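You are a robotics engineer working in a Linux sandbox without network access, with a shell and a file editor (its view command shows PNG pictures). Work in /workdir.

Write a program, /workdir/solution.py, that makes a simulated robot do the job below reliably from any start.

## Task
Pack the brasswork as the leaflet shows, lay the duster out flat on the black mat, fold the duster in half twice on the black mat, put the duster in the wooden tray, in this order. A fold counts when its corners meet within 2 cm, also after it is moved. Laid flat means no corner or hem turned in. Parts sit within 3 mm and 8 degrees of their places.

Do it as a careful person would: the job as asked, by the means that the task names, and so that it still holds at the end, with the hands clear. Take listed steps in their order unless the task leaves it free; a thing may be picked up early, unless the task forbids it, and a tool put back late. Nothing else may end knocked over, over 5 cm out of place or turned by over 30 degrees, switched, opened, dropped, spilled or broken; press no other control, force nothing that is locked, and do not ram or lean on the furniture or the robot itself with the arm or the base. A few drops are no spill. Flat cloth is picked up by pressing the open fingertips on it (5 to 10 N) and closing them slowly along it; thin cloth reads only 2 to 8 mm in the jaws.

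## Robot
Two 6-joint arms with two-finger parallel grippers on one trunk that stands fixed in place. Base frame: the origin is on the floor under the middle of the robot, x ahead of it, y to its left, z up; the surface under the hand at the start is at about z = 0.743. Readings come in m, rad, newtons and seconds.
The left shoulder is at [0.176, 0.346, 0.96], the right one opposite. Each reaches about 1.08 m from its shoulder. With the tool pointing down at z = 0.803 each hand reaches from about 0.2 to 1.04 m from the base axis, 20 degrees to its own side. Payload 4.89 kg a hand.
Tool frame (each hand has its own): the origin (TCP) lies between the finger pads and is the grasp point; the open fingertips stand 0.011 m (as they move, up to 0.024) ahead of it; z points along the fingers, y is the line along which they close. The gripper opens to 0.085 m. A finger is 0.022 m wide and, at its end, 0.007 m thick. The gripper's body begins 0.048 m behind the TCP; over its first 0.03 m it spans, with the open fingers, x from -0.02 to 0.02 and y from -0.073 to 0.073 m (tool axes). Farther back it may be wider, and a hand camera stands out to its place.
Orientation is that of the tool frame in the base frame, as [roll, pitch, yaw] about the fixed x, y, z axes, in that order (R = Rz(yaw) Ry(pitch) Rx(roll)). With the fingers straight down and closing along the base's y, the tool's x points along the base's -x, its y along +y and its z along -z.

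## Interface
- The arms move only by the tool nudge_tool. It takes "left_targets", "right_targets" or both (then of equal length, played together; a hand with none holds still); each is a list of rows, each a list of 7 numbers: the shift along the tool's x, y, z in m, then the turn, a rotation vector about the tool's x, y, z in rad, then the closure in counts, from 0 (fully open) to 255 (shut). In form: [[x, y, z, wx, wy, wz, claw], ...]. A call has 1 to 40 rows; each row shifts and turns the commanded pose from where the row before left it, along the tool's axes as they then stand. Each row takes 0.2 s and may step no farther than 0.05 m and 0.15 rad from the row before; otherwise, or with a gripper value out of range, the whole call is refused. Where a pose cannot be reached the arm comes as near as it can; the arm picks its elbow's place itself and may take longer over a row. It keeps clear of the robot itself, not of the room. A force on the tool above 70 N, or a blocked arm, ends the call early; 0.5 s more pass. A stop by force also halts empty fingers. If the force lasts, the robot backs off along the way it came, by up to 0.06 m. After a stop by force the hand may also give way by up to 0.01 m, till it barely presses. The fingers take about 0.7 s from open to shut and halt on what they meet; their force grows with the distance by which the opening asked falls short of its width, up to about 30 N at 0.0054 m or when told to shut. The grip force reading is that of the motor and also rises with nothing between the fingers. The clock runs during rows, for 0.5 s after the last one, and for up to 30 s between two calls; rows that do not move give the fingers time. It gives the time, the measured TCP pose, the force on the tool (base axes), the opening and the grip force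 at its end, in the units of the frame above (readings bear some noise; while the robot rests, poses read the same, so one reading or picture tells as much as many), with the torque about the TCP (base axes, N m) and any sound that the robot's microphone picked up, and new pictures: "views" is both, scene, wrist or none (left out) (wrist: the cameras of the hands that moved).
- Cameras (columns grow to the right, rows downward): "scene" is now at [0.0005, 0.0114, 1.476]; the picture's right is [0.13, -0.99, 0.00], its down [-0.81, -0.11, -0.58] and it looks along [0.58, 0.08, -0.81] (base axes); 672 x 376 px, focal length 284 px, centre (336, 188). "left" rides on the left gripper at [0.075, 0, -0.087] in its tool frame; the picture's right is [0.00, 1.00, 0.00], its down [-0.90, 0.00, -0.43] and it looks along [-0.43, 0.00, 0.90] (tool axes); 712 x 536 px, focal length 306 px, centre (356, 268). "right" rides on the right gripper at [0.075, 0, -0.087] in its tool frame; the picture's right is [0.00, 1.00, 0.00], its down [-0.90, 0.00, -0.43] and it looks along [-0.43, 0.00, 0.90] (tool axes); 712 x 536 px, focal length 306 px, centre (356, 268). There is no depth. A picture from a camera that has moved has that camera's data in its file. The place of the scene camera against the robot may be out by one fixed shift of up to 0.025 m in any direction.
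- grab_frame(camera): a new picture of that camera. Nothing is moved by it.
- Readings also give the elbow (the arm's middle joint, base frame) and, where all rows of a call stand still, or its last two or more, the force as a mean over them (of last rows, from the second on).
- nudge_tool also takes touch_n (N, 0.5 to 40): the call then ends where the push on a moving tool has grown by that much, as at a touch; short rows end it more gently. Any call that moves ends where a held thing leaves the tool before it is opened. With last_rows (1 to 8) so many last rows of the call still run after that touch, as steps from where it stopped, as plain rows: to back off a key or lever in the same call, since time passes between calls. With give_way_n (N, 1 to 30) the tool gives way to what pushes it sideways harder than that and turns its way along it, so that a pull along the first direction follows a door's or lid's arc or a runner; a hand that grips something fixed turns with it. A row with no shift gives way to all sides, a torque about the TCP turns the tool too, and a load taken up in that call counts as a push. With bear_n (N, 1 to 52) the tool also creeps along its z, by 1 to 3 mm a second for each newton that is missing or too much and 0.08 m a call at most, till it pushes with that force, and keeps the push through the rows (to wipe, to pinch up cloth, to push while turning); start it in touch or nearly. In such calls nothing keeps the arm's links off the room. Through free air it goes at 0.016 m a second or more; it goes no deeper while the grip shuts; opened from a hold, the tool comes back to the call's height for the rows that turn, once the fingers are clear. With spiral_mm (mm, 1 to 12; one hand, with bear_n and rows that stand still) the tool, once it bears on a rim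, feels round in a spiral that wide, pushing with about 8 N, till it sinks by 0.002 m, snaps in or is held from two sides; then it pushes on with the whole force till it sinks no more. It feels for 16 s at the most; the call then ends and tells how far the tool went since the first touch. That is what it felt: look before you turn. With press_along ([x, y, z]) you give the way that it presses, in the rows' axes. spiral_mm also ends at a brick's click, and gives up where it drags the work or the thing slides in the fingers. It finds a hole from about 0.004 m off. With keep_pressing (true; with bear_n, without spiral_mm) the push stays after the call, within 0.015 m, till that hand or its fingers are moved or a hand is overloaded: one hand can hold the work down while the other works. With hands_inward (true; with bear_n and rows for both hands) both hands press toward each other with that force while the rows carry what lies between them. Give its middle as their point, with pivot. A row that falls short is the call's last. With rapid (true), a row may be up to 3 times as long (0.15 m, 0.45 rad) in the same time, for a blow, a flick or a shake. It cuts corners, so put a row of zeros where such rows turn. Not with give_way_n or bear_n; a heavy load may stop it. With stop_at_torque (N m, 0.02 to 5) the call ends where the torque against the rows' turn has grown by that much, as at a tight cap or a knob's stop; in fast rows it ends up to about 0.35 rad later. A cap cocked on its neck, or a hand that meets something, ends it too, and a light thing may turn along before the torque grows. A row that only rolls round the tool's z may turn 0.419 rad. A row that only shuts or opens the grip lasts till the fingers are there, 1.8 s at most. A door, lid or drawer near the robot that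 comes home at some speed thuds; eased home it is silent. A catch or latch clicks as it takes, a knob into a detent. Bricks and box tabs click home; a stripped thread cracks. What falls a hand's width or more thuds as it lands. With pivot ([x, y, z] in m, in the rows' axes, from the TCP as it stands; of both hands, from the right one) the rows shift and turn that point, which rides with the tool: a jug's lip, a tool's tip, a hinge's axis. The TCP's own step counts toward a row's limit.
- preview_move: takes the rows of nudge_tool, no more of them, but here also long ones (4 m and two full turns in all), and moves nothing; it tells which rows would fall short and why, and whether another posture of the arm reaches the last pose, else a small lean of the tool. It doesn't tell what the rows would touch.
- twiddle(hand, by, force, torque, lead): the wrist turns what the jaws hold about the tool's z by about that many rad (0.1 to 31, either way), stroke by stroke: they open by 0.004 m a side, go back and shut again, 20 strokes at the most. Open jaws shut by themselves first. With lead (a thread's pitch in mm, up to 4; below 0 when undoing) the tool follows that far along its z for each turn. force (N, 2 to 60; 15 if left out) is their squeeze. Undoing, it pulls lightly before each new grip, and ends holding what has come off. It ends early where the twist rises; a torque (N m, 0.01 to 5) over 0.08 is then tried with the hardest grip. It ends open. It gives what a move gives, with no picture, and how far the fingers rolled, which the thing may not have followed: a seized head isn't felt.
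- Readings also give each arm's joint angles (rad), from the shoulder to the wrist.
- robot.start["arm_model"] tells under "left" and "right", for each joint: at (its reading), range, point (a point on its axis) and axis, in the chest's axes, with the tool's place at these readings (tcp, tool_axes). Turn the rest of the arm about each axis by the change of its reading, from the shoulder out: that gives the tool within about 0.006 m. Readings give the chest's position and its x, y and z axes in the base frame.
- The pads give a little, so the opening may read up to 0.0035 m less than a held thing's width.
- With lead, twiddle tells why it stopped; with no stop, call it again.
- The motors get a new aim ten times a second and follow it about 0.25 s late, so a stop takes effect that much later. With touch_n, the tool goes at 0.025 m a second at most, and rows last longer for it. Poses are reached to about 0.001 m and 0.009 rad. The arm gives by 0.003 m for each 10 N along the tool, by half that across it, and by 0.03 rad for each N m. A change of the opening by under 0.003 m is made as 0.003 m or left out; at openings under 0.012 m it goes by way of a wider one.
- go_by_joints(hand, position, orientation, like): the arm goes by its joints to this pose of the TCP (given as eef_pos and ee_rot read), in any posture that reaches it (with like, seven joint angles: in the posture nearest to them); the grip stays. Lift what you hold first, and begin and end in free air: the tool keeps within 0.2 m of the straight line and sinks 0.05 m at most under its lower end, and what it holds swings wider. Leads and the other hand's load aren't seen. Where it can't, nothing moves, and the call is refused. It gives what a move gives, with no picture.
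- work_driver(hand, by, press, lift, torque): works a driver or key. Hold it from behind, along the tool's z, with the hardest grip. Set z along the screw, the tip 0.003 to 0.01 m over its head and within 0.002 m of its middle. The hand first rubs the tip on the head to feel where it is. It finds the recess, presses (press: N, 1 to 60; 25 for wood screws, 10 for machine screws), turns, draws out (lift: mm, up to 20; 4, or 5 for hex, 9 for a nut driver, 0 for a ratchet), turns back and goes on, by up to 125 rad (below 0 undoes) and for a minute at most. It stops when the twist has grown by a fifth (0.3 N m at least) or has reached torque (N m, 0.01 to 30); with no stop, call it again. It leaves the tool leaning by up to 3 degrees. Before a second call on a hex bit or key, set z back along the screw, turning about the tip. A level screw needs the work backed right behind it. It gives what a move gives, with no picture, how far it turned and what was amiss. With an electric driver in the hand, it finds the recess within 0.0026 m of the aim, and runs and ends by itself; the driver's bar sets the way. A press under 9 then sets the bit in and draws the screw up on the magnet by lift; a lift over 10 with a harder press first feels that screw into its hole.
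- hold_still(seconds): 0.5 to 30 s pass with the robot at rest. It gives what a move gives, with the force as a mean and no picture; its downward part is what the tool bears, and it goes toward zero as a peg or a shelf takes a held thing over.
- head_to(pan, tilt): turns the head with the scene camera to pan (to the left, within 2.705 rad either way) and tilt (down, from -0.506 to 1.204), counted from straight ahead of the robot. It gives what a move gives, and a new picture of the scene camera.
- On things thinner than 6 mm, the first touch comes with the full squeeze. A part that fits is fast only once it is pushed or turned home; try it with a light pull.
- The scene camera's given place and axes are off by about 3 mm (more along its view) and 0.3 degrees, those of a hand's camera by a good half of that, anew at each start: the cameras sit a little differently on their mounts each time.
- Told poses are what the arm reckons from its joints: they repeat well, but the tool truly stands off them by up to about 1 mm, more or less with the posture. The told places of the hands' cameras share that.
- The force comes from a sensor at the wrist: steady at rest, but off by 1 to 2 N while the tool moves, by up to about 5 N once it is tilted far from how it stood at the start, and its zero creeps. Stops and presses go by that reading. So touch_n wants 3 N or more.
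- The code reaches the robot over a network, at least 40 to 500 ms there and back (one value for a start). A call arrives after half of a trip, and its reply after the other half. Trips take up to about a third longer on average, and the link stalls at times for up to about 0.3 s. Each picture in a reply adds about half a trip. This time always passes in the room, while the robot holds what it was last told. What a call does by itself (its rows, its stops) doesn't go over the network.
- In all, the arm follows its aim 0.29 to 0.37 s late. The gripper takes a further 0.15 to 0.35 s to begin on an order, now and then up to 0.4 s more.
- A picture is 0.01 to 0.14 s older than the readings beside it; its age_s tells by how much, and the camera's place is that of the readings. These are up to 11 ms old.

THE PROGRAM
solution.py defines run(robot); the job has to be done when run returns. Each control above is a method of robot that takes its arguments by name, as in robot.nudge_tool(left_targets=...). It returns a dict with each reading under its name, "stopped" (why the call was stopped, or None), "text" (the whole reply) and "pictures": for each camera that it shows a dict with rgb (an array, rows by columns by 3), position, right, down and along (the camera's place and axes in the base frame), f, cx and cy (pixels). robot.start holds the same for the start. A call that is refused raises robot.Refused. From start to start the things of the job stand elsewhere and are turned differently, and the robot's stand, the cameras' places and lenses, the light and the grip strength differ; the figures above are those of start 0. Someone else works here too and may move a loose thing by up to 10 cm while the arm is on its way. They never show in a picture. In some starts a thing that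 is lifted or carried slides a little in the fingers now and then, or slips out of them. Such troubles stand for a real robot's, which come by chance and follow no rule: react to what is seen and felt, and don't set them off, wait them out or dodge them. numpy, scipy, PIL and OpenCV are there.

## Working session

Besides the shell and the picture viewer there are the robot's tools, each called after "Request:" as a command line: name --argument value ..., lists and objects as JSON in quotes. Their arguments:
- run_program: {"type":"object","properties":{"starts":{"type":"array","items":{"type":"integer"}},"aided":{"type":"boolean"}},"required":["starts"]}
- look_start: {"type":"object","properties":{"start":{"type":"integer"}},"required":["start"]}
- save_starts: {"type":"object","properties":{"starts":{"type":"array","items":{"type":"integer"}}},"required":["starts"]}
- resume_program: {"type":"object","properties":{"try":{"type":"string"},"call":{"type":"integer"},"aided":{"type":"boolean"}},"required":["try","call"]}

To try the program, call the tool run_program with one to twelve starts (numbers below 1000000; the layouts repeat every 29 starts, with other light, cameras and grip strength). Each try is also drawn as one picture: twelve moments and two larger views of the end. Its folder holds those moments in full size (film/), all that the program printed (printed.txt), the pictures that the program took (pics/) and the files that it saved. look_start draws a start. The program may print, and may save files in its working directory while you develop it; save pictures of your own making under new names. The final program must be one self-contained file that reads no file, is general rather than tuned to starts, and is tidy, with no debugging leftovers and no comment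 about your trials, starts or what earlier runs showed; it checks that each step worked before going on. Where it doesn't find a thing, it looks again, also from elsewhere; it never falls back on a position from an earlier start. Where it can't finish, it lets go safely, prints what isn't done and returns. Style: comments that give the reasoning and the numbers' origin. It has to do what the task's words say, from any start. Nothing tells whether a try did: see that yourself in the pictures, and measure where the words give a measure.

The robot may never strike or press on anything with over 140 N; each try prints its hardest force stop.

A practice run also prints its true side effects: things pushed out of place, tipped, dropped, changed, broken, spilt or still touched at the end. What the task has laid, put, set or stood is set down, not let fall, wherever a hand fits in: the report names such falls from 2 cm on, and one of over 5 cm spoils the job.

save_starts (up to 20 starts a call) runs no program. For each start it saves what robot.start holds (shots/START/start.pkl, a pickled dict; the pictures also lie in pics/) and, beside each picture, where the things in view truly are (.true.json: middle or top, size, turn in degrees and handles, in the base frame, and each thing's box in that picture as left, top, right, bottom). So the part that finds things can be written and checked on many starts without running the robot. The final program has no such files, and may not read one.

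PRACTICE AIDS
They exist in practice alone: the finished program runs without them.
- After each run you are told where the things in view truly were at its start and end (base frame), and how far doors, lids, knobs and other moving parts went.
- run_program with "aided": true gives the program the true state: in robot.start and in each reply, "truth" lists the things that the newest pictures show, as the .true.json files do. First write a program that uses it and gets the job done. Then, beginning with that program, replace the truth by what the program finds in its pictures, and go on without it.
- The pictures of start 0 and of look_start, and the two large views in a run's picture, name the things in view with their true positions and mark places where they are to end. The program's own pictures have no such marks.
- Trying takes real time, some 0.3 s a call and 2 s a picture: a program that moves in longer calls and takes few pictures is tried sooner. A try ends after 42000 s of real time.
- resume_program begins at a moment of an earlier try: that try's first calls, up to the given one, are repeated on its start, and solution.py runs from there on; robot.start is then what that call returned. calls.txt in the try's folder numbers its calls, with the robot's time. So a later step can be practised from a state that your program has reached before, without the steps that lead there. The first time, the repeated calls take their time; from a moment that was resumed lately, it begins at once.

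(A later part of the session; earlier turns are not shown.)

```bash
cd /workdir; cat src/b_see.py src/c_shapes.py src/e_outline.py
```

```text
# --------------------------------------------------------------------------------- the pictures

FINGER_ROW = 312  # below this row of a wrist picture the open fingers hide much


class Chart:
    """A level square grid about a point; rows run along x and columns along y."""

    def __init__(self, centre, half, cell):
        self.cell = cell
        self.size = 2 * int(half / cell) + 1
        self.origin = np.asarray(centre, float)[:2] - self.size // 2 * cell

    def place(self, row_column):
        return self.origin + np.asarray(row_column) * self.cell

    def index(self, xy):
        return (np.asarray(xy)[..., :2] - self.origin) / self.cell

    def points(self, z):
        xy = self.place(np.moveaxis(np.indices((self.size, self.size)), 0, -1))
        return np.dstack([xy, np.full(xy.shape[:2], z)])


class View:
    """A picture with its camera, and its colours as logarithms, which shade changes little."""

    BENCH_TINT = (-0.30, -0.20)  # log(R/G) and log(B/G) of the green bench under white light

    def __init__(self, picture, correction=0.0):
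        self.rgb = picture["rgb"]
        self.eye = np.array(picture["position"]) + correction
        self.axes = np.array([picture["right"], picture["down"], picture["along"]], float)
        self.focal = picture["f"]
        self.centre = np.array([picture["cx"], picture["cy"]], float)
        red, green, blue = np.moveaxis(np.log(self.rgb.astype(np.float32) + 8), -1, 0)
        self.red, self.blue, self.light = red - green, blue - green, green - np.log(140, dtype=np.float32)
        # The bench serves as the grey card against the camera's colour cast and exposure.
        bench = (self.red < -0.2) & (self.blue < -0.03) & (self.blue > -0.5) & (self.rgb[..., 1] > 50)
        if bench.sum() > 2000:
            self.red += self.BENCH_TINT[0] - np.median(self.red[bench])
            self.blue += self.BENCH_TINT[1] - np.median(self.blue[bench])
            self.light -= np.median(self.light[bench])
        self.warm = self.red - self.blue  # bench -0.1, grey 0, wood 0.3, copper 0.65, brass 0.5 to 1.5
        self.green = ramp(-self.red, 0.12, 0.22) * ramp(-self.blue, -0.05, 0.08) * (1 - ramp(self.warm, 0.1, 0.3))
        self.yellow = ramp(-self.blue, 0.3, 0.5) * ramp(self.red, -0.15, -0.05)

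    def project(self, points):
        """Pixel coordinates (column, row), with the first pixel's middle at 0.5."""
        local = (np.asarray(points) - self.eye) @ self.axes.T
        return self.centre + self.focal * local[..., :2] / np.maximum(local[..., 2:], 1e-3)

    def point(self, pixels, z):
        """Where the rays through these pixels meet the height z."""
        flat = (np.asarray(pixels, float) - self.centre) / self.focal
        rays = np.concatenate([flat, np.ones_like(flat[..., :1])], -1) @ self.axes
        return self.eye + rays * ((z - self.eye[2]) / np.minimum(rays[..., 2:], -1e-3))

    def shows(self, points):
        """Whether all these points are in the picture and clear of the wide open fingers."""
        column, row = self.project(points).T
        aside = np.abs(column - self.centre[0])
        return bool(np.all((row > 2) & (aside < self.centre[0] - 3) & (row < np.where(aside < 98, 460, FINGER_ROW))))

    def sample(self, image, points, outside=0.0):
        """The image's values at a two-dimensional array of points."""
        pixels = (self.project(points) - 0.5).astype(np.float32)
        return cv2.remap(image.astype(np.float32), pixels[..., 0], pixels[..., 1], cv2.INTER_LINEAR,
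                         borderMode=cv2.BORDER_CONSTANT, borderValue=outside)


def search(cost, start, steps, rounds=2):
    """Nelder-Mead from start, begun anew with smaller steps so that it doesn't stall on pixel edges."""
    best, steps = np.zeros(len(start)), np.asarray(steps, float)
    for size in 0.3 ** np.arange(rounds):
        simplex = best + size * np.vstack([np.zeros(len(start)), np.eye(len(start))])
        best = minimize(lambda v: cost(start + v * steps), best, method="Nelder-Mead",
                        options={"initial_simplex": simplex, "xatol": 0.15 * size, "fatol": np.inf}).x
    return start + best * steps


# --------------------------------------------------------------- finding the brasswork by its shape
# A thing is a list of convex pieces, each of one stuff. It is found by painting it into the
# picture and moving it till the painted stuffs agree best with the colours there.

ANY, BRASS, COPPER, GREY, WOOD, HOLE, BENCH, DARK, BROWN = range(9)
RING = toward(np.linspace(0, 2 * np.pi, 24, endpoint=False)).T
SQUARE = np.array([[1, 1], [-1, 1], [-1, -1], [1, -1]])


def piece(stuff, section, *levels):
    """A cross-section scaled through (height, size) levels, in millimetres; it rests on its first level."""
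    points = np.vstack([np.c_[section * size, np.full(len(section), height)] for height, size in levels])
    return stuff, points / 1000, UP, levels[0][0] / 1000


def lens(stuff, radius, back, front):
    """A disc on the lamp's +x face, 32 mm up."""
    points = np.vstack([np.c_[np.full(len(RING), x), RING * radius + [0, 32]] for x in (back, front)])
    return stuff, points / 1000, np.array([1.0, 0.0, 0.0]), back / 1000


@dataclass(eq=False)
class Kind:
    name: str
    pieces: list
    height: float
    radius: float  # of the circle round its widest place
    width: float   # where the jaws take it
    tips: float    # the fingertips' height over its foot, so that they stay over the block's top


# Profiles measured in close-ups from the wrist camera; the origin is the middle of the foot.
# They begin 1 or 2 mm up, because the lowest rim mirrors the bench and doesn't show as metal.
LAMP = Kind("engine lamp", [
    piece(BRASS, SQUARE, (2, 15.8), (44, 15.8)), lens(BRASS, 11.5, 16, 19), lens(GREY, 7.5, 19, 19),
    piece(BRASS, RING, (44, 10), (57, 9)), piece(COPPER, RING, (57, 12.2), (59, 12), (63, 8.5), (66, 2))],
    height=0.066, radius=0.023, width=0.032, tips=0.025)
VALVE = Kind("safety valve", [
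    piece(COPPER, RING, (1, 18.6), (7.5, 18.6)), piece(COPPER, RING, (7.5, 10), (39, 9.3)),
    piece(BRASS, RING, (39, 9.3), (56, 15.5), (58, 15.5)), piece(GREY, RING, (58, 11.2))],
    height=0.058, radius=0.019, width=0.031, tips=0.036)
CUP = Kind("grease cup", [
    piece(BRASS, RING, (2, 13), (28, 13)), piece(COPPER, RING, (28, 14.3), (34.5, 14.3))],
    height=0.036, radius=0.015, width=0.029, tips=0.021)
WHISTLE = Kind("whistle", [
    piece(BRASS, RING, (2, 10), (17, 10), (21, 9)), piece(BRASS, RING, (21, 5), (30, 5)),
    piece(BRASS, RING, (30, 9), (66.5, 9)), piece(BRASS, RING, (66.5, 3), (73.5, 3), (75, 1.5))],
    height=0.075, radius=0.010, width=0.018, tips=0.040)

# The leaflet's steps in their order: the kind, the socket's place in the block and its half width
# (mm; x runs from the row of small round sockets to the lamps' row). The lenses face the round row.
PACKING = [(LAMP, (28, 60), 17), (LAMP, (28, -60), 17), (VALVE, (28, 0), 20),
           (CUP, (-30, 60), 14), (CUP, (-30, -60), 14), (WHISTLE, (-30, 0), 11)]
BLOCK_HALF = np.array([0.060, 0.095])
BLOCK_TOP = 0.764
SOCKET_DEPTH = 0.016
BLOCK = Kind("carrying block", [
    piece(ANY, SQUARE * BLOCK_HALF, (0, 1000), (24, 1000)), piece(WOOD, SQUARE * BLOCK_HALF, (24, 995))]
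    + [piece(HOLE, (SQUARE if kind is LAMP else RING) * half + place, (24, 1)) for kind, place, half in PACKING],
    height=0.024, radius=0.113, width=0.12, tips=0.0)
MAT_HALF = np.array([0.210, 0.280])
MAT = Kind("black mat", [piece(DARK, SQUARE * MAT_HALF, (3, 1000))], height=0.003, radius=0.35, width=0.42, tips=0.0)
TRAY_HALF = np.array([0.125, 0.125])
TRAY = Kind("wooden tray", [piece(BROWN, SQUARE * TRAY_HALF, (0, 1000), (28, 1000))],
            height=0.028, radius=0.177, width=0.25, tips=0.0)


@dataclass(eq=False)
class Thing:
    kind: Kind
    foot: np.ndarray
    rotation: Rotation
    match: float = 0.0  # how well the picture agreed with it, from -1 to 1

    @property
    def yaw(self):
        return bearing(self.rotation.apply([1, 0, 0]))

    @property
    def middle(self):
        return self.foot + self.rotation.apply(UP * self.kind.height / 2)

    def moved(self, shift, turn=(0, 0, 0)):
        """Shifted, and turned about its foot."""
        return Thing(self.kind, self.foot + shift, Rotation.from_rotvec(turn) * self.rotation)

    def outlines(self, view):
        """(stuff, pixels) of its pieces, the hidden ones first."""
        matrix = self.rotation.as_matrix()
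        eye = (view.eye - self.foot) @ matrix
        order = []
        for stuff, points, normal, level in self.kind.pieces:
            order.insert(len(order) if eye @ normal > level else 0,
                         (stuff, view.project(points @ matrix.T + self.foot)))
        return order


def paint(view, things, image, corner=0.0, zoom=1, only=None):
    """Paints the things' stuffs (or only this one value) into a window of the picture."""
    for thing in things:
        for stuff, pixels in thing.outlines(view):
            sixteenths = np.round(np.clip((pixels - corner) * zoom - 0.5, -5000, 5000) * 16).astype(np.int32)
            cv2.fillConvexPoly(image, cv2.convexHull(sixteenths), stuff if only is None else only, cv2.LINE_8, 4)
    return image


def silhouette(view, things, grow=0):
    mask = paint(view, things, np.zeros(view.light.shape, np.uint8), only=1)
    return cv2.dilate(mask, np.ones((2 * grow + 1,) * 2, np.uint8)) > 0


def evidence(view, block=None):
    """For each stuff, how well each pixel agrees with it, from -1 to 1."""
    glare = ramp(view.light, 0.25, 0.45)
    metal = np.maximum(ramp(view.warm, 0.1, 0.5), glare * ramp(view.warm, 0.0, 0.2))
    coppery = ramp(view.red / np.maximum(view.warm, 0.1), 0.24, 0.40)  # brass to 0.27, copper from 0.37
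    # A top that mirrors the light burns out and loses its hue; unlike the floor, it is a small island.
    burnt = ramp(view.rgb[..., 0], 205, 230) * ramp(view.rgb[..., 1], 180, 205) * (1 - ramp(view.warm, 0.45, 0.7))
    _, islands, stats, _ = cv2.connectedComponentsWithStats(((view.light > 0.2) & (view.green < 0.5)).astype(np.uint8))
    burnt *= (stats[:, cv2.CC_STAT_AREA] < (0.05 * view.focal / (view.eye[2] - BLOCK_TOP)) ** 2)[islands]
    metal = np.maximum(metal, burnt)
    brass, copper = np.maximum(1 - 0.6 * coppery, 0.9 * burnt), np.maximum(0.4 + 0.6 * coppery, 0.9 * burnt)
    if block is not None:  # in front of the brown block a thing has to be yellow or bright to count
        plain = np.maximum(ramp(-view.blue, 0.35, 0.55) * (1 - coppery), ramp(view.warm, 0.4, 0.6) * ramp(view.light, -0.3, 0))
        metal = np.where(silhouette(view, [block], 1), plain, metal)
    grey = 1 - ramp(np.hypot(view.red, view.blue), 0.1, 0.3)
    hole = ramp(-(view.light + view.red), 0.4, 0.8) * (1 - view.green)  # little red: blue felt or dark wall
    wood = np.maximum(ramp(view.warm, 0.02, 0.15), glare) * (1 - hole) * (1 - view.green)
    dark, brown = grey * (1 - ramp(view.light, 0.05, 0.3)), ramp(view.red, 0.0, 0.1) * (1 - glare)
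    shares = [np.full_like(metal, 0.5), metal * brass, metal * copper, grey, wood, hole]
    # The duster may lie over the bench, the mat and the tray: where it does, nothing is known of them.
    shares += [share + view.yellow * (0.5 - share) for share in (view.green, dark, brown)]
    return 2 * np.array(shares, np.float32) - 1


class Matcher:
    """Scores things against one window of a picture, enlarged for sub-pixel edges."""

    def __init__(self, view, layers, thing, margin, zoom):
        pixels = np.vstack([pixels for _, pixels in thing.outlines(view)])
        margin = margin * view.focal / np.linalg.norm(thing.middle - view.eye)
        size = np.array(layers.shape[:0:-1])
        self.corner = np.clip(pixels.min(0) - margin, 0, size - 2).astype(int)
        end = np.clip(pixels.max(0) + margin, self.corner + 2, size).astype(int)
        window = layers[:, self.corner[1]:end[1], self.corner[0]:end[0]]
        self.layers = np.array([cv2.resize(layer, None, fx=zoom, fy=zoom) for layer in window])
        self.view, self.zoom = view, zoom

    def score(self, *things):
        """The summed agreement, and the area that it was summed over, in pixels."""
        stuffs = paint(self.view, things, np.zeros(self.layers.shape[1:], np.uint8), self.corner, self.zoom).ravel()
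        painted = np.flatnonzero(stuffs)
        total = self.layers.reshape(len(self.layers), -1)[stuffs[painted], painted].sum()
        return total / self.zoom ** 2, len(painted) / self.zoom ** 2

    def fit(self, thing, shifts, turns=(), rounds=2, carried=lambda thing: []):
        """Moves the thing along these steps and about these turns to its best place: (score, thing)."""
        ways = np.array([[*shift, 0, 0, 0] for shift in shifts] + [[0, 0, 0, *turn] for turn in turns])

        def placed(amounts):
            return thing.moved(*np.split(amounts @ ways, 2))

        def cost(amounts):
            other = placed(amounts)
            return -self.score(other, *carried(other))[0]
        best = placed(search(cost, np.zeros(len(ways)), np.ones(len(ways)), rounds))
        total, area = self.score(best, *carried(best))
        best.match = total / max(area, 1)
        return total, best


LEVEL = np.eye(3)[:2]


def seat(block, index):
    """The part of this step of the leaflet, as it sits in the block."""
    kind, place, _ = PACKING[index]
    foot = block.foot + block.rotation.apply(at(np.array(place) / 1000, BLOCK.height - SOCKET_DEPTH))
    return Thing(kind, foot, block.rotation * spin(np.pi))


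def find_flat(view, kind, yaws):
    """The block, the mat or the tray anywhere in the picture, by its top in a border of bench; or None."""
    layers = evidence(view)
    layers[DARK, FINGER_ROW:] = 0  # the fingers are as dark as the mat
    chart = Chart(view.point([view.centre[0], FINGER_ROW / 2], BENCH_Z), 0.7, 0.003 + kind.radius / 100)
    pattern = Chart((0, 0), kind.radius + 0.03, chart.cell)
    points = chart.points(BENCH_Z + kind.height)
    plans = {stuff: view.sample(layers[stuff], points) for stuff in {BENCH, *(p[0] for p in kind.pieces)} - {ANY}}
    best = (-np.inf, None)
    for yaw in yaws:
        stuffs = np.zeros((pattern.size,) * 2, np.uint8)
        for stuff, corners, _, _ in kind.pieces:
            cells = np.round(pattern.index(spin(yaw).apply(corners))[:, ::-1]).astype(np.int32)
            cv2.fillConvexPoly(stuffs, cv2.convexHull(cells), stuff)
        away = cv2.distanceTransform((stuffs == 0).astype(np.uint8), cv2.DIST_L2, 3) * chart.cell
        stuffs[(away > 0.005) & (away < 0.022)] = BENCH
        score = sum(cv2.matchTemplate(plan, (stuffs == stuff).astype(np.float32), cv2.TM_CCORR) for stuff, plan in plans.items())
        peak = np.unravel_index(score.argmax(), score.shape)
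        if score[peak] > best[0]:
            best = (score[peak], Thing(kind, at(chart.place(np.array(peak) + pattern.size // 2), BENCH_Z), spin(yaw)))
    matcher = Matcher(view, layers, best[1], 0.02, 1)
    turns = (0, np.pi) if kind is BLOCK else (0,)
    _, thing = max((matcher.fit(best[1].moved(0, UP * turn), 0.004 * LEVEL, [0.04 * UP]) for turn in turns),
                   key=lambda fit: fit[0])
    return thing if thing.match > 0.45 else None


def find_block(view):
    return find_flat(view, BLOCK, np.radians(np.arange(-180, 180, 10)))


def fit_part(view, layers, guess, step, zoom, any_yaw=False):
    """The standing part near the guess: (score, part). A lamp's lens is tried on all four faces."""
    matcher = Matcher(view, layers, guess, 0.006 + 3 * step, zoom)
    if guess.kind is not LAMP:
        return matcher.fit(guess, step * LEVEL)
    turns = np.radians([0, 30, 60]) if any_yaw else [0]
    _, box = max((matcher.fit(guess.moved(0, UP * turn), step * LEVEL, [0.15 * UP], rounds=1) for turn in turns),
                 key=lambda fit: fit[0])
    return max((matcher.fit(box.moved(0, UP * quarter * np.pi / 2), 0.001 * LEVEL, [0.04 * UP]) for quarter in range(4)),
               key=lambda fit: fit[0])


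def find_parts(view, block, packed):
    """The loose parts in the picture: each patch of metal on the bench is explained by the best shape."""
    layers = evidence(view, block)
    known = silhouette(view, packed, 2)
    layers[:, known] = np.minimum(layers[:, known], 0)
    # A seed is metal with bench round it: that leaves out the leaflet's drawings, the tray and the duster.
    size = view.focal * 0.012 / (view.eye[2] - BENCH_Z)
    benchy = cv2.blur(view.green, (int(7 * size),) * 2) > 0.2
    seeds = (np.maximum(layers[BRASS], layers[COPPER]) > 0.3) & benchy
    seeds[FINGER_ROW:] = False
    parts = []
    for _ in range(14):
        density = cv2.GaussianBlur(seeds.astype(np.float32), (0, 0), size / 2)
        row, column = np.unravel_index(density.argmax(), density.shape)
        if density[row, column] < 0.45:
            break
        fits = [fit_part(view, layers, Thing(kind, at(view.point([column, row], BENCH_Z + share * kind.height), BENCH_Z),
                                             spin(0)), 0.004, 2, any_yaw=True)
                for kind in (LAMP, VALVE, CUP, WHISTLE) for share in (0.25, 0.8)]
        _, part = max(fits, key=lambda fit: fit[0])
        seeds = cv2.circle(seeds.astype(np.uint8), (int(column), int(row)), int(size), 0, -1) > 0
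        border = silhouette(view, [part], 6) & ~silhouette(view, [part], 2)
        whole = not (border[[0, -1]].any() or border[:, [0, -1]].any())
        if part.match > 0.5 and whole and view.green[border].mean() > 0.3:
            parts.append(part)
            known = silhouette(view, [part], 1)
            layers[:, known] = np.minimum(layers[:, known], 0)
            seeds &= ~silhouette(view, [part], 3)
    return parts



# ------------------------------------------------------------------------- seeing the duster

SIDE = 0.38          # of the open duster
CLOTH_Z = MAT_Z + 0.002
NEAR_LEFT, NEAR_RIGHT, FAR_RIGHT, FAR_LEFT = range(4)
DIAGONALS = np.array([[-1, 1], [-1, -1], [1, -1], [1, 1]])


def turned(xy, angle):
    return np.asarray(xy) @ spin(angle).as_matrix()[:2, :2].T


def beyond(thing, half, xy):
    """How far points lie outside a rectangular thing, seen from above; negative inside it."""
    return (np.abs(turned(xy - thing.foot[:2], -thing.yaw)) - half).max(-1)


class Outline:
    """The largest patch of yellow in a picture, as it lies on the bench."""

    def __init__(self, view):
        self.view = view
        self.chart = Chart(view.point([view.centre[0], FINGER_ROW / 2], CLOTH_Z), 0.6, 0.0015)
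        red, green, blue = np.moveaxis(view.rgb.astype(np.float32), -1, 0)
        yellow = (np.minimum(red, green) - blue) * (cv2.dilate(view.yellow, np.ones((3, 3))) > 0.5)
        plan = view.sample(cv2.GaussianBlur(yellow, (0, 0), 0.7), self.chart.points(CLOTH_Z))
        # A blurred edge lies where the colour is half as strong as within.
        level = 0.5 * np.median(plan[plan > 40]) if (plan > 40).any() else np.inf
        mask = cv2.morphologyEx((plan > level).astype(np.uint8), cv2.MORPH_OPEN, np.ones((3, 3)))
        contours, _ = cv2.findContours(mask, cv2.RETR_EXTERNAL, cv2.CHAIN_APPROX_NONE)
        contour = max(contours, key=cv2.contourArea, default=np.zeros((1, 1, 2), np.int32))
        self.mask = cv2.drawContours(np.zeros_like(mask), [contour], -1, 1, -1)
        self.area = self.mask.sum() * self.chart.cell ** 2
        self.points = self.chart.place(contour[:, 0, ::-1])
        self.whole = view.shows(np.c_[self.points, np.full(len(self.points), CLOTH_Z)])
        rough = wrap(np.radians(cv2.minAreaRect(self.points.astype(np.float32))[2]), np.pi / 2)
        self.corners = np.array([self.corner(unit(way)) for way in turned(DIAGONALS, rough)])
        self.centre = self.corners.mean(0)
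        near_left, near_right, far_right, far_left = self.corners
        across = near_left + far_left - near_right - far_right
        self.yaw = bearing(far_left + far_right - near_left - near_right + [across[1], -across[0]])

    def corner(self, way):
        """The outline's tip in this direction; blur has rounded about 2 mm off it."""
        reach = self.points @ way
        tip = self.points[reach > reach.max() - 0.002].mean(0)
        return tip + way * (reach.max() + 0.002 - tip @ way)

    def edge(self, through, way):
        """Where the line through this point, going this way, last leaves the duster."""
        offset = self.points - through
        aside = np.abs(offset @ [-way[1], way[0]])
        return through + way * (offset @ way)[aside <= max(aside.min(), 0.004)].max()

    def depth(self, points):
        """How far inside the outline these points lie."""
        contour = self.points.astype(np.float32)
        return np.array([cv2.pointPolygonTest(contour, (float(x), float(y)), True) for x, y in points])
```

```bash
cd /workdir; cat src/d_brass.py; cat dev/harness.py dev/cl.py dev/e5.py dev/e2.py dev/build.sh dev/mock.py dev/trim.py dev/pk.py
```

```text
# ----------------------------------------------------------------------- packing the brasswork

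CLEAR_Z = 0.865  # with the TCP this high the fingertips pass over every part, loose or packed
SURVEY_Z = 1.09  # from here one picture takes in the block and the parts, and the hand clears the leaflet
LOOKOUTS = [(0.55, 0.50), (0.68, 0.45), (0.45, 0.55), (0.60, 0.25), (0.60, 0.70), (0.60, 0.05)]


def finger_room(part, yaw, others):
    """The least distance from the open fingers, round this part, to the other parts."""
    half = part.kind.width / 2 + 0.007
    # (half width, from, to along the closing line, height over the tips): the pads, then the knuckles.
    boxes = [(0.011, half, half + 0.013, 0.0), (0.020, 0.0, half + 0.035, 0.032)]
    room = 0.02
    for other in others:
        x, y, _ = np.abs(spin(-yaw).apply(other.foot - part.foot))
        for width, near, far, over in boxes:
            if other.foot[2] + other.kind.height > part.foot[2] + part.kind.tips + over - 0.003:
                distance = np.hypot(max(x - width, 0), max(near - y, y - far, 0))
                room = min(room, distance - other.kind.radius)
    return room


class Packer:
    """The left hand puts the six parts into the block, in the leaflet's order."""

    def __init__(self, arms):
        self.arms = arms
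        self.block = None
        self.loose = []
        self.filled = set()
        self.surveys = 0

    def packed(self, block=None):
        return [seat(block or self.block, index) for index in sorted(self.filled)]

    def pack(self):
        self.locate_block()
        self.calibrate()
        for _ in range(4 * len(PACKING)):
            todo = [index for index in range(len(PACKING)) if index not in self.filled]
            if not todo:
                self.inspect()
                if len(self.filled) == len(PACKING):
                    return
                continue
            held = self.pick(PACKING[todo[0]][0])
            if held is not None and self.insert(held, todo[0]):
                self.filled.add(todo[0])
        raise Trouble("the parts would not all go into the block")

    # Looking

    def look_from(self, xy, yaw=0.0):
        self.arms.claw[LEFT] = 0
        self.arms.travel(LEFT, at(xy, SURVEY_Z), down(yaw, -0.25), CLEAR_Z, rest=1)
        return self.arms.look(LEFT)

    def locate_block(self):
        for xy in LOOKOUTS:
            self.block = find_block(self.look_from(xy))
            if self.block is not None:
                return
        raise Trouble("the carrying block is not to be seen")

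    def refit_block(self, view, hidden=(), depth=False):
        """The block near its known place in this picture; with depth, also along the line of sight."""
        layers = evidence(view)
        layers[:, silhouette(view, hidden, 3)] = 0
        steps = np.vstack([LEVEL, unit(self.block.middle - view.eye)]) if depth else LEVEL
        return Matcher(view, layers, self.block, 0.012, 2).fit(self.block, 0.002 * steps, [0.01 * UP], carried=self.packed)[1]

    def calibrate(self):
        """Finds how the camera is off on its mount. The sockets leave a millimetre of play, the camera
        may be out by two; but its error turns with the wrist, and the block stays where it is."""
        for _ in range(3):
            sums, seen, blocks = [], [], []
            self.arms.camera_error[LEFT] = np.zeros(3)
            for yaw in (-1.5, 0.0, 1.5):
                # With the TCP 45 mm past the block's middle, no finger hides a socket.
                self.arms.travel(LEFT, at(self.block.foot[:2] + 0.045 * toward(yaw), 0.875), down(yaw), CLEAR_Z, rest=2)
                blocks.append(self.refit_block(self.arms.look(LEFT), depth=True))
                sums.append(np.c_[np.eye(3)[:, :2], -self.arms.rotation(LEFT).as_matrix()])
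                seen.append(blocks[-1].foot - BENCH_Z * UP)
            answer = np.linalg.lstsq(np.vstack(sums), np.hstack(seen), rcond=None)[0]
            misfit = np.abs(np.vstack(sums) @ answer - np.hstack(seen)).max()
            if misfit < 0.0015 and min(block.match for block in blocks) > 0.7:
                self.arms.camera_error[LEFT] = answer[2:]
                self.block = Thing(BLOCK, at(answer, BENCH_Z), Rotation.concatenate([b.rotation for b in blocks]).mean())
                return
            self.locate_block()
        raise Trouble("the carrying block could not be measured")

    def survey(self):
        """Looks for the loose parts, from another side each time: glare and hidden places change with it."""
        offsets = [(0.0, 0.06), (-0.06, 0.0), (0.07, 0.12), (0.0, -0.15), (-0.05, 0.18), (0.12, -0.05)]
        view = self.look_from(self.block.foot[:2] + offsets[self.surveys % len(offsets)])
        self.surveys += 1
        if self.refit_block(view).match < 0.5:
            self.block = find_block(view) or self.block
        self.loose = find_parts(view, self.block, self.packed())

    def inspect(self):
        """Strikes from the list of filled sockets each one whose part isn't seen sitting in it."""
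        doubted = set(self.filled)
        for side in (0.0, 0.5, -0.5):
            yaw = self.block.yaw + side
            self.arms.claw[LEFT] = 0
            self.arms.travel(LEFT, at(self.block.foot[:2] + 0.03 * toward(yaw), 0.93), down(yaw), CLEAR_Z, rest=2)
            view = self.arms.look(LEFT)
            self.block = self.refit_block(view)
            layers = evidence(view, self.block)
            for index in sorted(doubted):
                wanted = seat(self.block, index)
                _, part = fit_part(view, layers, wanted, 0.002, 2)
                turned = part.kind is LAMP and abs(wrap(part.yaw - wanted.yaw)) > np.radians(8)
                if part.match > 0.3 and np.linalg.norm(part.foot - wanted.foot) < 0.003 and not turned:
                    doubted.discard(index)
            if not doubted:
                break
        self.filled -= doubted

    # Picking

    def grasp_yaw(self, part):
        if part.kind is LAMP:  # by its plain sides, the lens toward the camera
            return reachable_yaw(LEFT, part.foot, part.yaw + np.pi)
        others = [other for other in self.loose if other is not part] + self.packed()
        return max(self.block.yaw + np.linspace(-np.pi / 2, np.pi / 2, 25),
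                   key=lambda yaw: finger_room(part, yaw, others) - 0.003 * abs(yaw - self.block.yaw))

    def close_look(self, part):
        """Stands the hand over the part, ready to grasp, and measures the part from there; or None."""
        self.arms.claw[LEFT] = closure(part.kind.width + 0.014)
        for _ in range(4):
            yaw = self.grasp_yaw(part)
            self.arms.travel(LEFT, at(part.foot, 0.85), down(yaw), CLEAR_Z, rest=2)
            view = self.arms.look(LEFT)
            layers = evidence(view, self.block)
            _, seen = max((fit_part(view, layers, Thing(kind, part.foot, part.rotation), 0.003, 3)
                           for kind in (LAMP, VALVE, CUP, WHISTLE)), key=lambda fit: fit[0])
            if seen.kind is not part.kind or seen.match < 0.55:
                return None
            moved = np.linalg.norm(seen.foot - part.foot)
            part.foot, part.rotation = seen.foot, seen.rotation
            if moved < 0.008 and abs(wrap(self.grasp_yaw(part) - yaw)) < 0.3:
                return part
        return None

    def pick(self, kind):
        """Takes a part of this kind; returns it in the tool's frame, or None if that failed."""
        arms = self.arms
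        for _ in range(7):
            choice = [part for part in self.loose if part.kind is kind]
            if choice:
                break
            self.survey()
        else:
            raise Trouble(f"no loose {kind.name} is to be seen")
        part = max(choice, key=lambda p: finger_room(p, self.grasp_yaw(p), [o for o in self.loose if o is not p]))
        if self.close_look(part) is None:
            self.loose = []
            return None
        rotation = down(self.grasp_yaw(part))
        grasp = part.foot + (kind.tips + tip_length(kind.width)) * UP
        arms.go(LEFT, grasp + (kind.height - kind.tips + 0.008) * UP, rotation)
        if arms.go(LEFT, grasp, rotation, step=0.01, rest=1, touch_n=8) is None:
            arms.grip([LEFT], kind.width - 0.003, rows=3)
            arms.grip([LEFT], 0.0)
            if abs(arms.gap(LEFT) - kind.width + 0.001) < 0.004:
                self.loose.remove(part)
                return self.in_tool(self.centred(part))
        self.let_go(kind)
        self.loose = []
        return None

    def centred(self, part):
        """The part as the closing jaws have left it: midway between them, a lamp square to them."""
        rotation = self.arms.rotation(LEFT)
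        across = rotation.apply([0, 1, 0])
        pads = part.foot + (part.kind.tips + 0.012) * UP
        foot = part.foot - across * ((pads - self.arms.position(LEFT)) @ across)
        return Thing(part.kind, foot, spin(bearing(rotation.apply([1, 0, 0]))))

    def in_tool(self, part):
        back = self.arms.rotation(LEFT).inv()
        return Thing(part.kind, back.apply(part.foot - self.arms.position(LEFT)), back * part.rotation)

    def in_room(self, held):
        rotation = self.arms.rotation(LEFT)
        return Thing(held.kind, self.arms.position(LEFT) + rotation.apply(held.foot), rotation * held.rotation)

    def let_go(self, kind):
        self.arms.grip([LEFT], kind.width + 0.010, rows=2)
        self.arms.go(LEFT, at(self.arms.position(LEFT), CLEAR_Z), step=0.03)

    # Inserting

    def pose_for(self, held, foot, rotation):
        """The tool's pose that gives the held part this one."""
        tool = rotation * held.rotation.inv()
        return foot - tool.apply(held.foot), tool

    def carry_height(self, start, end):
        """The lowest level for the foot that clears the block and every part near the straight way."""
        height = BLOCK_TOP + 0.022  # from here the camera still sees the socket under the part
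        way = (end - start.foot)[:2]
        for other in self.loose + self.packed():
            offset = (other.foot - start.foot)[:2]
            nearest = np.clip(offset @ way / max(way @ way, 1e-9), 0, 1) * way
            passing = np.linalg.norm(offset - nearest) - other.kind.radius
            top = other.foot[2] + other.kind.height + 0.008
            if passing < start.kind.radius + 0.008:
                height = max(height, top)
            elif passing < start.kind.width / 2 + 0.040:  # only the fingers sweep so far
                height = max(height, top - start.kind.tips)
        return height

    def held_look(self, view, held):
        """The held part as the picture shows it; it may have slid or swung between the pads."""
        part = self.in_room(held)
        x, y, z = self.arms.rotation(LEFT).as_matrix().T
        matcher = Matcher(view, evidence(view, self.block), part, 0.02, 2)
        return matcher.fit(part, [0.002 * x, 0.003 * unit(part.middle - view.eye)], [0.04 * y])[1]

    def insert(self, held, index):
        arms = self.arms
        target = seat(self.block, index)
        part = self.in_room(held)
        height = self.carry_height(part, target.foot)
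        hover = self.pose_for(held, at(target.foot, BLOCK_TOP + 0.022), target.rotation)
        arms.go(LEFT, arms.position(LEFT) + (height - part.foot[2]) * UP, step=0.025)
        arms.travel(LEFT, *hover, hover[0][2] + height - BLOCK_TOP - 0.022, step=0.035, rest=2)
        view = arms.look(LEFT)
        seen = self.held_look(view, held)
        block = self.refit_block(view, [seen])
        rim = at(target.foot, BLOCK_TOP + 0.003)
        arms.go(LEFT, *self.pose_for(held, rim, target.rotation), step=0.01, rest=2)
        for _ in range(3):
            miss = (rim - self.in_room(held).foot) * [1, 1, 0]
            if np.linalg.norm(miss) < 0.0003:
                break
            arms.shift({LEFT: miss}, rest=1)
        arms.shift({LEFT: -(SOCKET_DEPTH + 0.012) * UP}, step=0.004, touch_n=5)
        if self.in_room(held).foot[2] > BLOCK_TOP - 0.006:
            arms.grip([LEFT], 0.0, rows=3, bear_n=8, spiral_mm=4)
        seated = self.in_room(held).foot[2] < BLOCK_TOP - 0.006
        self.let_go(held.kind)
        return seated


# ---- development harness (not part of the final program)
import sys, traceback, pickle, functools
np.set_printoptions(suppress=True, precision=4, linewidth=220)
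TRUTH = {'now': None}
class Spy:
    def __init__(s, robot):
        s._r = robot; s.start = robot.start; s.Refused = robot.Refused; s.n = 0; TRUTH['now'] = robot.start.get('truth')
    def __getattr__(s, name):
        f = getattr(s._r, name)
        def call(**kw):
            r = f(**kw); s.n += 1
            if r.get('truth') is not None: TRUTH['now'] = r['truth']
            o = {k: v for k, v in kw.items() if not k.endswith('_targets')}
            line = '  #%d %s %s' % (s.n, name, o or '')
            for h in ('left', 'right'):
                if h + '_targets' in kw and h + '_eef_pos' in r:
                    line += ' %s[%d] %s F%s gap %.4f' % (h[0].upper(), len(kw[h + '_targets']), np.array(r[h + '_eef_pos']), r[h + '_contact_force'], r[h + '_finger_gap'])
            if 'time' in r: line += ' t=%.1f' % r['time']
            if r.get('stopped'): line += ' STOP: ' + r['stopped'][:110]
            tx = r.get('text', '')
            if name == 'preview_move': line += ' PREVIEW ' + repr({k: v for k, v in r.items() if k not in ('truth',)})[:0] + r['text'][:150]; tx = ''
            for key in ('short', 'sound', 'heard', 'spiral', 'felt', 'thud'):
                for ln in tx.split('\n'):
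                    if key in ln and 'STOP' not in line: line += ' NOTE: ' + ln[:200]; break
            print(line)
            return r
        return call
def true(name): return [t for t in (TRUTH['now'] or []) if t['name'] == name]
def fmt(v):
    if isinstance(v, Thing):
        s = '%s %s yaw %.3f m %.2f' % (v.kind.name, v.foot, v.yaw, v.match)
        up = v.rotation.apply(UP)
        if abs(up[2]) < 0.9999: s += ' up %s' % up
        T = [dict(t, centre=t.get('centre', t.get('top'))) for t in true(v.kind.name)]
        if T and v.foot[2] > 0.5:
            t = min(T, key=lambda t: np.linalg.norm(np.array(t['centre']) - v.middle))
            s += ' (err mm %s tilt %s yaw %s)' % (np.round((v.middle + (v.rotation.apply([0.0015, 0, 0]) if v.kind is LAMP else 0) - t['centre']) * 1000, 1), t.get('tilt'), t.get('yaw'))
        return s
    if isinstance(v, (list, tuple)): return '[' + '; '.join(fmt(x) for x in v) + ']'
    if isinstance(v, np.ndarray) and v.size > 30: return '<%s>' % (v.shape,)
    if isinstance(v, float): return '%.4f' % v
    return repr(v)[:300] if not isinstance(v, np.ndarray) else str(v).replace('\n', '')
def watch(owner, *names, after=None):
    for name in names:
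        f = getattr(owner, name) if owner is not None else globals()[name]
        def wrapper(*a, _f=f, _n=name, **k):
            r = _f(*a, **k); print(_n.upper(), fmt(r), after(*a) if after else ''); return r
        if owner is None: globals()[name] = wrapper
        else: setattr(owner, name, wrapper)
def logged(main):
    def run(robot):
        old = sys.stdout; sys.stdout = open('log.txt', 'w', buffering=1)
        try: main(Spy(robot))
        except Exception: traceback.print_exc(file=sys.stdout); print('CRASH', sys.exc_info()[1], file=old)
        finally:
            if robot.start.get('truth') is not None: robot.head_to(pan=2.6, tilt=-0.4)  # shortens the report
            sys.stdout.close(); sys.stdout = old
    return run
watch(None, 'find_block', 'find_parts')
watch(Packer, 'refit_block', 'close_look', 'held_look', 'pick', 'carry_height')
watch(Packer, 'calibrate', after=lambda s: (s.arms.camera_error[LEFT], fmt(s.block)))
watch(Packer, 'inspect', after=lambda s: s.filled)
watch(Packer, 'insert', after=lambda s, h, i: [(t['centre'], t['yaw'], t['tilt']) for t in true(h.kind.name)])
LAYOUTS = np.array([[0.629, -0.112, 0.891, -0.583], [0.682, -0.125, 1.02, -0.545], [0.67, -0.223, 0.964, -0.677], [0.705, -0.227, 1.088, -0.612], [0.533, -0.141, 0.921, -0.507], [0.63, -0.171, 1.027, -0.516], [0.542, -0.159, 0.946, -0.509], [0.678, -0.157, 1.016, -0.578], [0.607, -0.258, 1.045, -0.565], [0.501, -0.133, 0.878, -0.511], [0.63, -0.224, 1.047, -0.571], [0.739, -0.169, 0.979, -0.643], [0.609, -0.121, 0.961, -0.526], [0.689, -0.176, 1.036, -0.591], [0.556, -0.121, 0.971, -0.464], [0.579, -0.204, 1.041, -0.461], [0.702, -0.192, 0.934, -0.681], [0.598, -0.153, 1.027, -0.467], [0.634, -0.157, 0.967, -0.575], [0.676, -0.209, 1.114, -0.53], [0.643, -0.254, 1.057, -0.587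], [0.565, -0.169, 0.906, -0.585], [0.652, -0.131, 1.044, -0.505], [0.718, -0.172, 1.054, -0.584], [0.725, -0.16, 1.064, -0.581], [0.596, -0.236, 1.001, -0.585], [0.481, -0.262, 0.965, -0.47], [0.637, -0.159, 1.074, -0.469], [0.708, -0.167, 0.923, -0.641]])

def layout():
    C = np.array(true('duster')[0]['own_corners'])
    return int(np.linalg.norm(LAYOUTS - np.r_[C[0, :2], C[2, :2]], axis=1).argmin())
def corners(tag=''):
    d = true('duster')
    if d:
        C = np.array(d[0]['own_corners']); D = np.linalg.norm(C[:, None] - C[None], axis=2) * 1000
        s = ' '.join(str(np.round(c * 1000).astype(int).tolist()) for c in C) + ' top %s open %s' % (d[0]['top_z'], d[0]['lies_open'])
        if d[0]['lies_open'] < 0.7: s += ' MISS 03:%.0f 12:%.0f' % (D[0, 3], D[1, 2])
        if d[0]['lies_open'] < 0.4: s += ' 01:%.0f 23:%.0f max %.0f' % (D[0, 1], D[2, 3], D.max())
        print('DUSTER', tag, s.replace(', ', ',')); return C
SHOT = [0]
_look = Arms.look
def look(self, hand):
    v = _look(self, hand)
    if SHOT[0] >= 0 and getattr(self, 'save', False):
        SHOT[0] += 1; pickle.dump(dict(pic=dict(rgb=v.rgb, position=v.eye, right=v.axes[0], down=v.axes[1], along=v.axes[2], f=v.focal, cx=v.centre[0], cy=v.centre[1]), truth=TRUTH['now']), open('v%02d.pkl' % SHOT[0], 'wb'))
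    return v
Arms.look = look
_see = Duster.see
def see(self, *a, **k):
    o = _see(self, *a, **k)
    print('SEE v%02d' % SHOT[0], ' '.join(str(np.round(c * 1000).astype(int).tolist()) for c in o.corners).replace(', ', ','), 'area %.3f yaw %.2f' % (o.area / SIDE ** 2, o.yaw)); corners(); return o
Duster.see = see
_slide = Duster.slide
def slide(self, tracks, *a, **k):
    print('SLIDE', {h[0]: (np.round(t[0], 3).tolist(), np.round(t[-1], 3).tolist()) for h, t in tracks.items()}, a, k)
    r = _slide(self, tracks, *a, **k); print('SLID', r, {h[0]: np.round(self.arms.rotation(h).apply([0, 0, -1]), 2).tolist() for h in tracks}); return r
Duster.slide = slide
_send = Arms.send
def send(self, rows, **o):
    r = _send(self, rows, **o)
    return r
Arms.send = send
watch(Duster, 'locate', 'take', 'fold', 'stow')
def peek(self, holds, tag):
    for h in holds: self.arms.look(h.hand)
    corners(tag + ' v%02d' % SHOT[0])
Duster.peek = peek


def trim(d, k, wanted, xy, outward, layers, tol, tag):
    for n in range(4):
        d.look_close(xy, outward)
        C = corners('close %s v%02d' % (tag, SHOT[0]))[:, :2]
        miss = wanted(C) - C[k]
        print('TRIM', tag, n, np.round(miss * 1000).astype(int).tolist())
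        if np.linalg.norm(miss) < tol or n == 2: return C
        d.drag(C[k], outward, miss, layers)

@logged
def run(robot):
    n = layout()
    P.update([dict(), dict(drag=3, inset=0.02), dict(drag=6, inset=0.035)][n % 3])
    print('layout', n, 'V', n % 3)
    arms = Arms(robot)
    arms.go(RIGHT, [0.55, -0.35, 1.0], down())
    p = Packer(arms); p.locate_block(); p.calibrate()
    arms.save = True
    d = Duster(arms)
    d.mat = d.locate(LEFT, MAT, MAT_HALF, [p.block.foot[:2] - [0.035, 0.395]])
    d.tray = d.locate(RIGHT, TRAY, TRAY_HALF, [d.mat.foot[:2] + [-0.05, -0.42]])
    o = d.lay_flat(d.mat.foot[:2] + [0.22, -0.4])
    print('FLAT')
    if not any(d.fold(o, {RIGHT: (FAR_RIGHT, NEAR_RIGHT), LEFT: (FAR_LEFT, NEAR_LEFT)}, 1) for _ in range(3)): return
    NL, NR = unit([-1, 1]), unit([-1, -1])
    trim(d, 2, lambda C: C[1] + [0, 0.002], o.corners[1], NR, 2, 0.005, 'c2')
    trim(d, 3, lambda C: C[0] - [0, 0.003], o.corners[0], NL, 2, 0.005, 'c3')
    o = d.see(o.centre - [0.095, 0], 0.17)
    C = corners()[:, :2]; o.corners[0] = (C[0] + C[3]) / 2; o.corners[1] = (C[1] + C[2]) / 2
    print('FOLD1')
    if not any(d.fold(o, {RIGHT: (NEAR_RIGHT, NEAR_LEFT), LEFT: (FAR_RIGHT, FAR_LEFT)}, 2) for _ in range(3)): return
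    middle = lambda C: (C[[0, 2, 3]].max(0) + C[[0, 2, 3]].min(0)) / 2
    trim(d, 1, middle, o.corners[0], NL, 4, 0.008, 'c1')
    o = d.see(o.centre + [0, 0.095], 0.14)
    print('FOLD2')
    d.tray = d.locate(RIGHT, TRAY, TRAY_HALF, [d.tray.foot[:2]])
    if not any(d.stow(o) for _ in range(2)): return
    o = d.see(d.tray.foot[:2], 0.14)
    trim(d, 1, middle, o.corners[0], NL, 5, 0.006, 'tray')
    print('DONE', d.tray.foot)
@logged
def run(robot):
    Packer(Arms(robot)).pack()
    print('DONE')
#!/bin/bash
# build.sh [experiment file]
cd /workdir
if [ -z "$1" ]; then cat src/*.py > solution.py; else cat src/*.py dev/harness.py "$@" > solution.py; fi
python -c "import ast;ast.parse(open('solution.py').read())" && python -c "import solution" && date
"""Kinematic stand-in with flat-shaded pictures: catches plain errors before a real try."""
import sys,os,pickle,json,glob,numpy as np,cv2
sys.path.insert(0,'/workdir'); os.makedirs('/tmp/mock',exist_ok=True); os.chdir('/tmp/mock')
import solution as S
from scipy.spatial.transform import Rotation as R
n=int(sys.argv[1]); st=pickle.load(open(f'/workdir/shots/{n}/start.pkl','rb')); T={}
for f in sorted(glob.glob(f'/workdir/shots/{n}/pics/*.true.json')):
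    d=json.load(open(f)); d=d if isinstance(d,list) else d.get('things',d)
    for t in d: T[t['name']]=t
m=np.array(T['black mat']['top']); tr=np.array((T.get('wooden tray') or {'centre':T['brass tray']['top']})['centre'])
class Robot:
    class Refused(Exception): pass
    def __init__(s):
        s.start=dict(st,truth=list(T.values())); s.s={k:v for k,v in s.start.items() if k!='pictures'}; s.cloth=np.array(T['duster']['own_corners'])[:,:2]; s.stage=0; s.s['text']=''
    def nudge_tool(s,**k):
        for h in('left','right'):
            rows=k.get(h+'_targets')
            if rows is None: continue
            assert 1<=len(rows)<=40
            p=np.array(s.s[h+'_eef_pos']); r=R.from_euler('xyz',s.s[h+'_ee_rot'])
            for w in rows:
                assert np.linalg.norm(w[:3])<=0.05 and np.linalg.norm(w[3:6])<=0.15 and 0<=w[6]<=255,w
                p=p+r.apply(w[:3]); r=r*R.from_rotvec(w[3:6])
                if S.spare_reach(h,p,r)<0: print('REACH',h,p)
            s.s.update({h+'_eef_pos':p.tolist(),h+'_ee_rot':r.as_euler('xyz').tolist(),h+'_finger_gap':max(0.085*(1-w[6]/255),0.003),h+'_mean force':[0,0,0]})
        s.s['time']+=0.2*len(rows or k.get('left_targets'))+0.8; s.s['stopped']=None
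        return dict(s.s,pictures={})
    def preview_move(s,**k): return dict(text='ok')
    def head_to(s,**k): return {}
    def grab_frame(s,camera):
        p=np.array(s.s[camera+'_eef_pos']); r=R.from_euler('xyz',s.s[camera+'_ee_rot'])
        pic=dict(position=p+r.apply([.075,0,-.087]),right=r.apply([0,1,0]),down=r.apply([-.903,0,-.43]),along=r.apply([-.43,0,.903]),f=306.,cx=356,cy=268,rgb=np.full((536,712,3),(82,115,92),np.uint8))
        v=S.View(pic); im=pic['rgb']
        def poly(xy,z,c): cv2.fillConvexPoly(im,np.round(v.project(np.c_[xy,np.full(len(xy),z)])*16-8).astype(np.int32),c,cv2.LINE_AA,4)
        poly(m[:2]+S.SQUARE*S.MAT_HALF,.743,(88,88,92)); poly(tr[:2]+S.SQUARE*.125,.755,(120,85,75))
        b=S.Thing(S.BLOCK,np.r_[m[:2]+[.035,.395],.74],S.spin(0)); l=S.paint(v,[b],np.zeros((536,712),np.uint8)); im[l==S.WOOD]=(130,95,85); im[l==S.HOLE]=(20,30,70)
        poly(s.cloth,.745,(230,190,40)); return dict(pictures={camera:pic},truth=list(dict(T,duster=dict(T['duster'],own_corners=np.c_[s.cloth,np.full(4,.744)].tolist())).values()))
rb=Robot(); c=m[:2]+[0,-.045]
def after(name,f):
    g=getattr(S.Duster,name)
    def w(*a,**k): r=g(*a,**k); f(); return r
    setattr(S.Duster,name,w)
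def setc(x): rb.cloth=x
def tow(self,o,*g,_t=S.Duster.tow):
    r=_t(self,o,*g); setc(r+S.DIAGONALS*.19); return r
S.Duster.tow=tow
def fo(): rb.stage+=1; setc(c+[-.095,0]+S.DIAGONALS*[.09,.19] if rb.stage==1 else c+[-.095,.095]+S.DIAGONALS*.09)
_lb=S.Duster.left_behind; S.Duster.left_behind=lambda *a: _lb(*a) and False
after('fold',fo); after('stow',lambda:setc(tr[:2]+S.DIAGONALS*.09))
S.run(rb); os.system("grep -E 'REACH|Error|Trouble|line|DONE' log.txt | tail -8 | cut -c1-200; grep -o 't=[0-9.]*' log.txt | tail -1")
import sys,re,numpy as np
g=lambda l:np.array([eval(x) for x in re.findall(r'\[[-\d,]+\]',l)])
f=lambda v:'('+','.join('%d'%x for x in v)+')'
for D in sys.argv[1:]:
    L=open(D+'/log.txt').read().split('\n'); out=[]; last=None; head=''
    for l in L:
        if l.startswith('layout'): head=l
        if l.startswith('DUSTER close'):
            tag=l.split()[2]; C=g(l)
            s=f(C[2]-C[1]) if tag=='c2' else f(C[3]-C[0]) if tag=='c3' else ''.join(f(C[k]-C[0]) for k in (1,2,3))
            out.append(('\n   '+tag+' ' if tag!=last and tag!='c3' else ' | c3 ' if tag!=last else ' > ')+s); last=tag
        if l.startswith(('TAKE F','FOLD F','STOW F')) or 'Trouble' in l or 'limit' in l: out.append(' !'+(l[:10] if 'limit' not in l else re.search(r'#\d+',l).group(0)+re.search(r'at \d+ N',l).group(0)))
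    print(D[9:],head,''.join(out))
import sys,pickle,numpy as np
from PIL import Image, ImageDraw
out=sys.argv[1]; cols=int(sys.argv[2]); sc=float(sys.argv[3]); crop=eval(sys.argv[4]); fs=sys.argv[5:]
ims=[]
for f in fs:
    d=pickle.load(open(f,'rb')); i=Image.fromarray(d['pic']['rgb']).rotate(180)
    if crop: i=i.crop(crop)
    i=i.resize((int(i.size[0]*sc),int(i.size[1]*sc)),Image.LANCZOS); ImageDraw.Draw(i).text((3,3),f[9:],fill=(255,0,255)); ims.append(i)
w,h=ims[0].size
M=Image.new('RGB',(w*cols,h*((len(ims)+cols-1)//cols)))
for k,i in enumerate(ims): M.paste(i,(w*(k%cols),h*(k//cols)))
M.save(out)
```

```bash
cd /workdir; python dev/trim.py runs/023_*; ls runs/023_start78; ls runs/023_start78/pics | head -50; grep -n "FLAT" runs/023_start78/log.txt
```

```text
start70 layout 12 V 0 
   c2 (-4,3,1) | c3 (5,-6,10) > (3,-5,9)
   c1 (13,-12,15)(25,24,0)(-1,-12,4) > (12,2,12)(25,25,0)(-1,-12,4)
   tray (2,-29,11)(18,3,2)(-5,-29,2) > (3,-21,12)(18,3,2)(-7,-29,3) > (4,-17,11)(19,4,2)(-7,-29,2)
start71 layout 13 V 1 
   c2 (-6,3,1) > (-5,2,1) > (-4,2,1) | c3 (3,-4,8)
   c1 (16,-13,17)(12,12,2)(1,-10,2) > (5,-6,11)(10,13,6)(1,-10,2)
   tray (-1,-31,13)(9,-5,10)(-1,-25,2) > (-5,-31,13)(9,-6,10)(-2,-25,2) > (-58,-41,50)(11,5,26)(-1,-6,9)
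start72 layout 14 V 2 
   c2 (-4,2,1) | c3 (3,-5,2)
   c1 (9,2,10)(5,8,2)(4,-5,2)
   tray (6,-34,9)(4,-17,3)(4,-15,2) > (2,-19,10)(3,-5,18)(3,-3,18) > (1,-5,13)(2,-1,26)(2,1,25)
start73 layout 15 V 0 
   c2 (-1,2,2) | c3 (5,-3,2) > (2,-4,3)
   c1 (-8,2,6)(-9,5,2)(5,-4,2)
   tray (-1,-10,6)(1,3,3)(7,-2,2) > (-2,-10,8)(1,4,3)(8,-2,2) > (-2,-10,8)(2,4,3)(8,-2,2)
start74 layout 16 V 1 
   c2 (-3,1,1) | c3 (7,-7,2) > (3,-6,2)
   c1 (6,-10,5)(6,4,7)(5,-6,2) > (2,-3,6)(5,11,5)(4,-1,2) > (2,1,7)(6,15,3)(4,-1,2)
   tray (5,-8,8)(7,10,7)(6,0,2) > (4,-9,8)(8,9,7)(6,-1,2) > (3,-7,7)(7,0,17)(6,0,2)
start75 layout 17 V 2 
   c2 (-4,2,1) | c3 (4,-8,5) > (3,-6,4)
   c1 (8,-11,10)(9,7,2)(1,-12,2) > (3,-7,11)(9,11,3)(1,-12,2)
   tray (3,-30,11)(4,-3,5)(2,-16,2) > (3,-20,25)(5,0,4)(2,-9,5) > (7,-15,39)(7,3,13)(8,1,19)
start76 layout 18 V 0 
   c2 (0,2,2) | c3 (3,-8,2) > (1,-5,2)
   c1 (9,-14,19)(9,11,0)(4,-7,2) > (3,-1,19)(6,22,0)(4,-6,2) > (3,5,18)(7,25,0)(4,-5,2)
   tray (0,-28,16)(2,-6,2)(-2,-37,2) > (-2,-28,16)(2,-6,3)(-3,-37,2) > (-33,-56,0)(-5,0,1)(-4,-32,2)
start77 layout 19 V 1 
   c2 (-3,2,1) | c3 (0,-5,2)
   c1 (17,-3,7)(10,14,0)(-3,-16,1) > (1,-4,7)(5,14,0)(-4,-17,1)
   tray (-11,-41,5)(-6,-14,-1)(-4,-18,-4) > (-10,-9,-10)(-6,0,-2)(-4,-1,-14) > (-7,-4,-7)(-4,-2,1)(-4,-1,-14)
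start78 layout 20 V 2  !#145at 102 N
   c2 (5,1,2) > (2,2,2) | c3 (262,-184,0) > (124,-15,56) > (-5,89,150) !TAKE False !FOLD False !TAKE False !FOLD False !TAKE False !FOLD False
start79 layout 21 V 0  !    raise  !<run_path>
start80 layout 22 V 1 
   c2 (-12,4,1) > (-7,1,3) > (-7,2,3) | c3 (4,0,2) > (2,-2,2)
   c1 (10,-5,14)(3,5,2)(4,-3,2) > (-4,-13,13)(1,6,2)(3,-3,2) > (2,0,13)(6,16,0)(6,2,2)
   tray (5,-21,14)(8,-1,3)(5,-12,2) > (3,-21,14)(8,-2,3)(4,-13,2) > (3,-17,14)(9,0,3)(4,-10,2)
start81 layout 23 V 2 
   c2 (-1,2,2) | c3 (4,-10,11) > (4,-6,13) > (2,-6,12)
   c1 (-5,-4,11)(-5,15,2)(1,-12,2)
   tray (-13,-17,10)(-8,12,7)(-3,-16,2) > (-15,-17,11)(-9,1,18)(-4,-17,1) > (-12,-8,12)(-6,0,22)(-1,-10,2)
calls.txt
film
film.png
log.txt
pics
printed.txt
solution.py
v01.pkl
v02.pkl
v03.pkl
v04.pkl
v05.pkl
v06.pkl
v07.pkl
v08.pkl
v09.pkl
v10.pkl
v11.pkl
v12.pkl
v13.pkl
v14.pkl
v15.pkl
v16.pkl
v17.pkl
v18.pkl
v19.pkl
v20.pkl
v21.pkl
v22.pkl
v23.pkl
v24.pkl
v25.pkl
000_left.json
000_left.png
000_right.json
000_right.png
000_scene.json
000_scene.png
003_left.json
003_left.png
006_left.json
006_left.png
008_left.json
008_left.png
011_left.json
011_left.png
014_left.json
014_left.png
018_right.json
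018_right.png
022_right.json
022_right.png
035_right.json
035_right.png
047_left.json
047_left.png
058_left.json
058_left.png
070_left.json
070_left.png
081_left.json
081_left.png
095_left.json
095_left.png
108_left.json
108_left.png
121_left.json
121_left.png
134_left.json
134_left.png
147_left.json
147_left.png
159_left.json
159_left.png
173_right.json
173_right.png
174_left.json
174_left.png
177_right.json
177_right.png
178_left.json
178_left.png
186:FLAT
```

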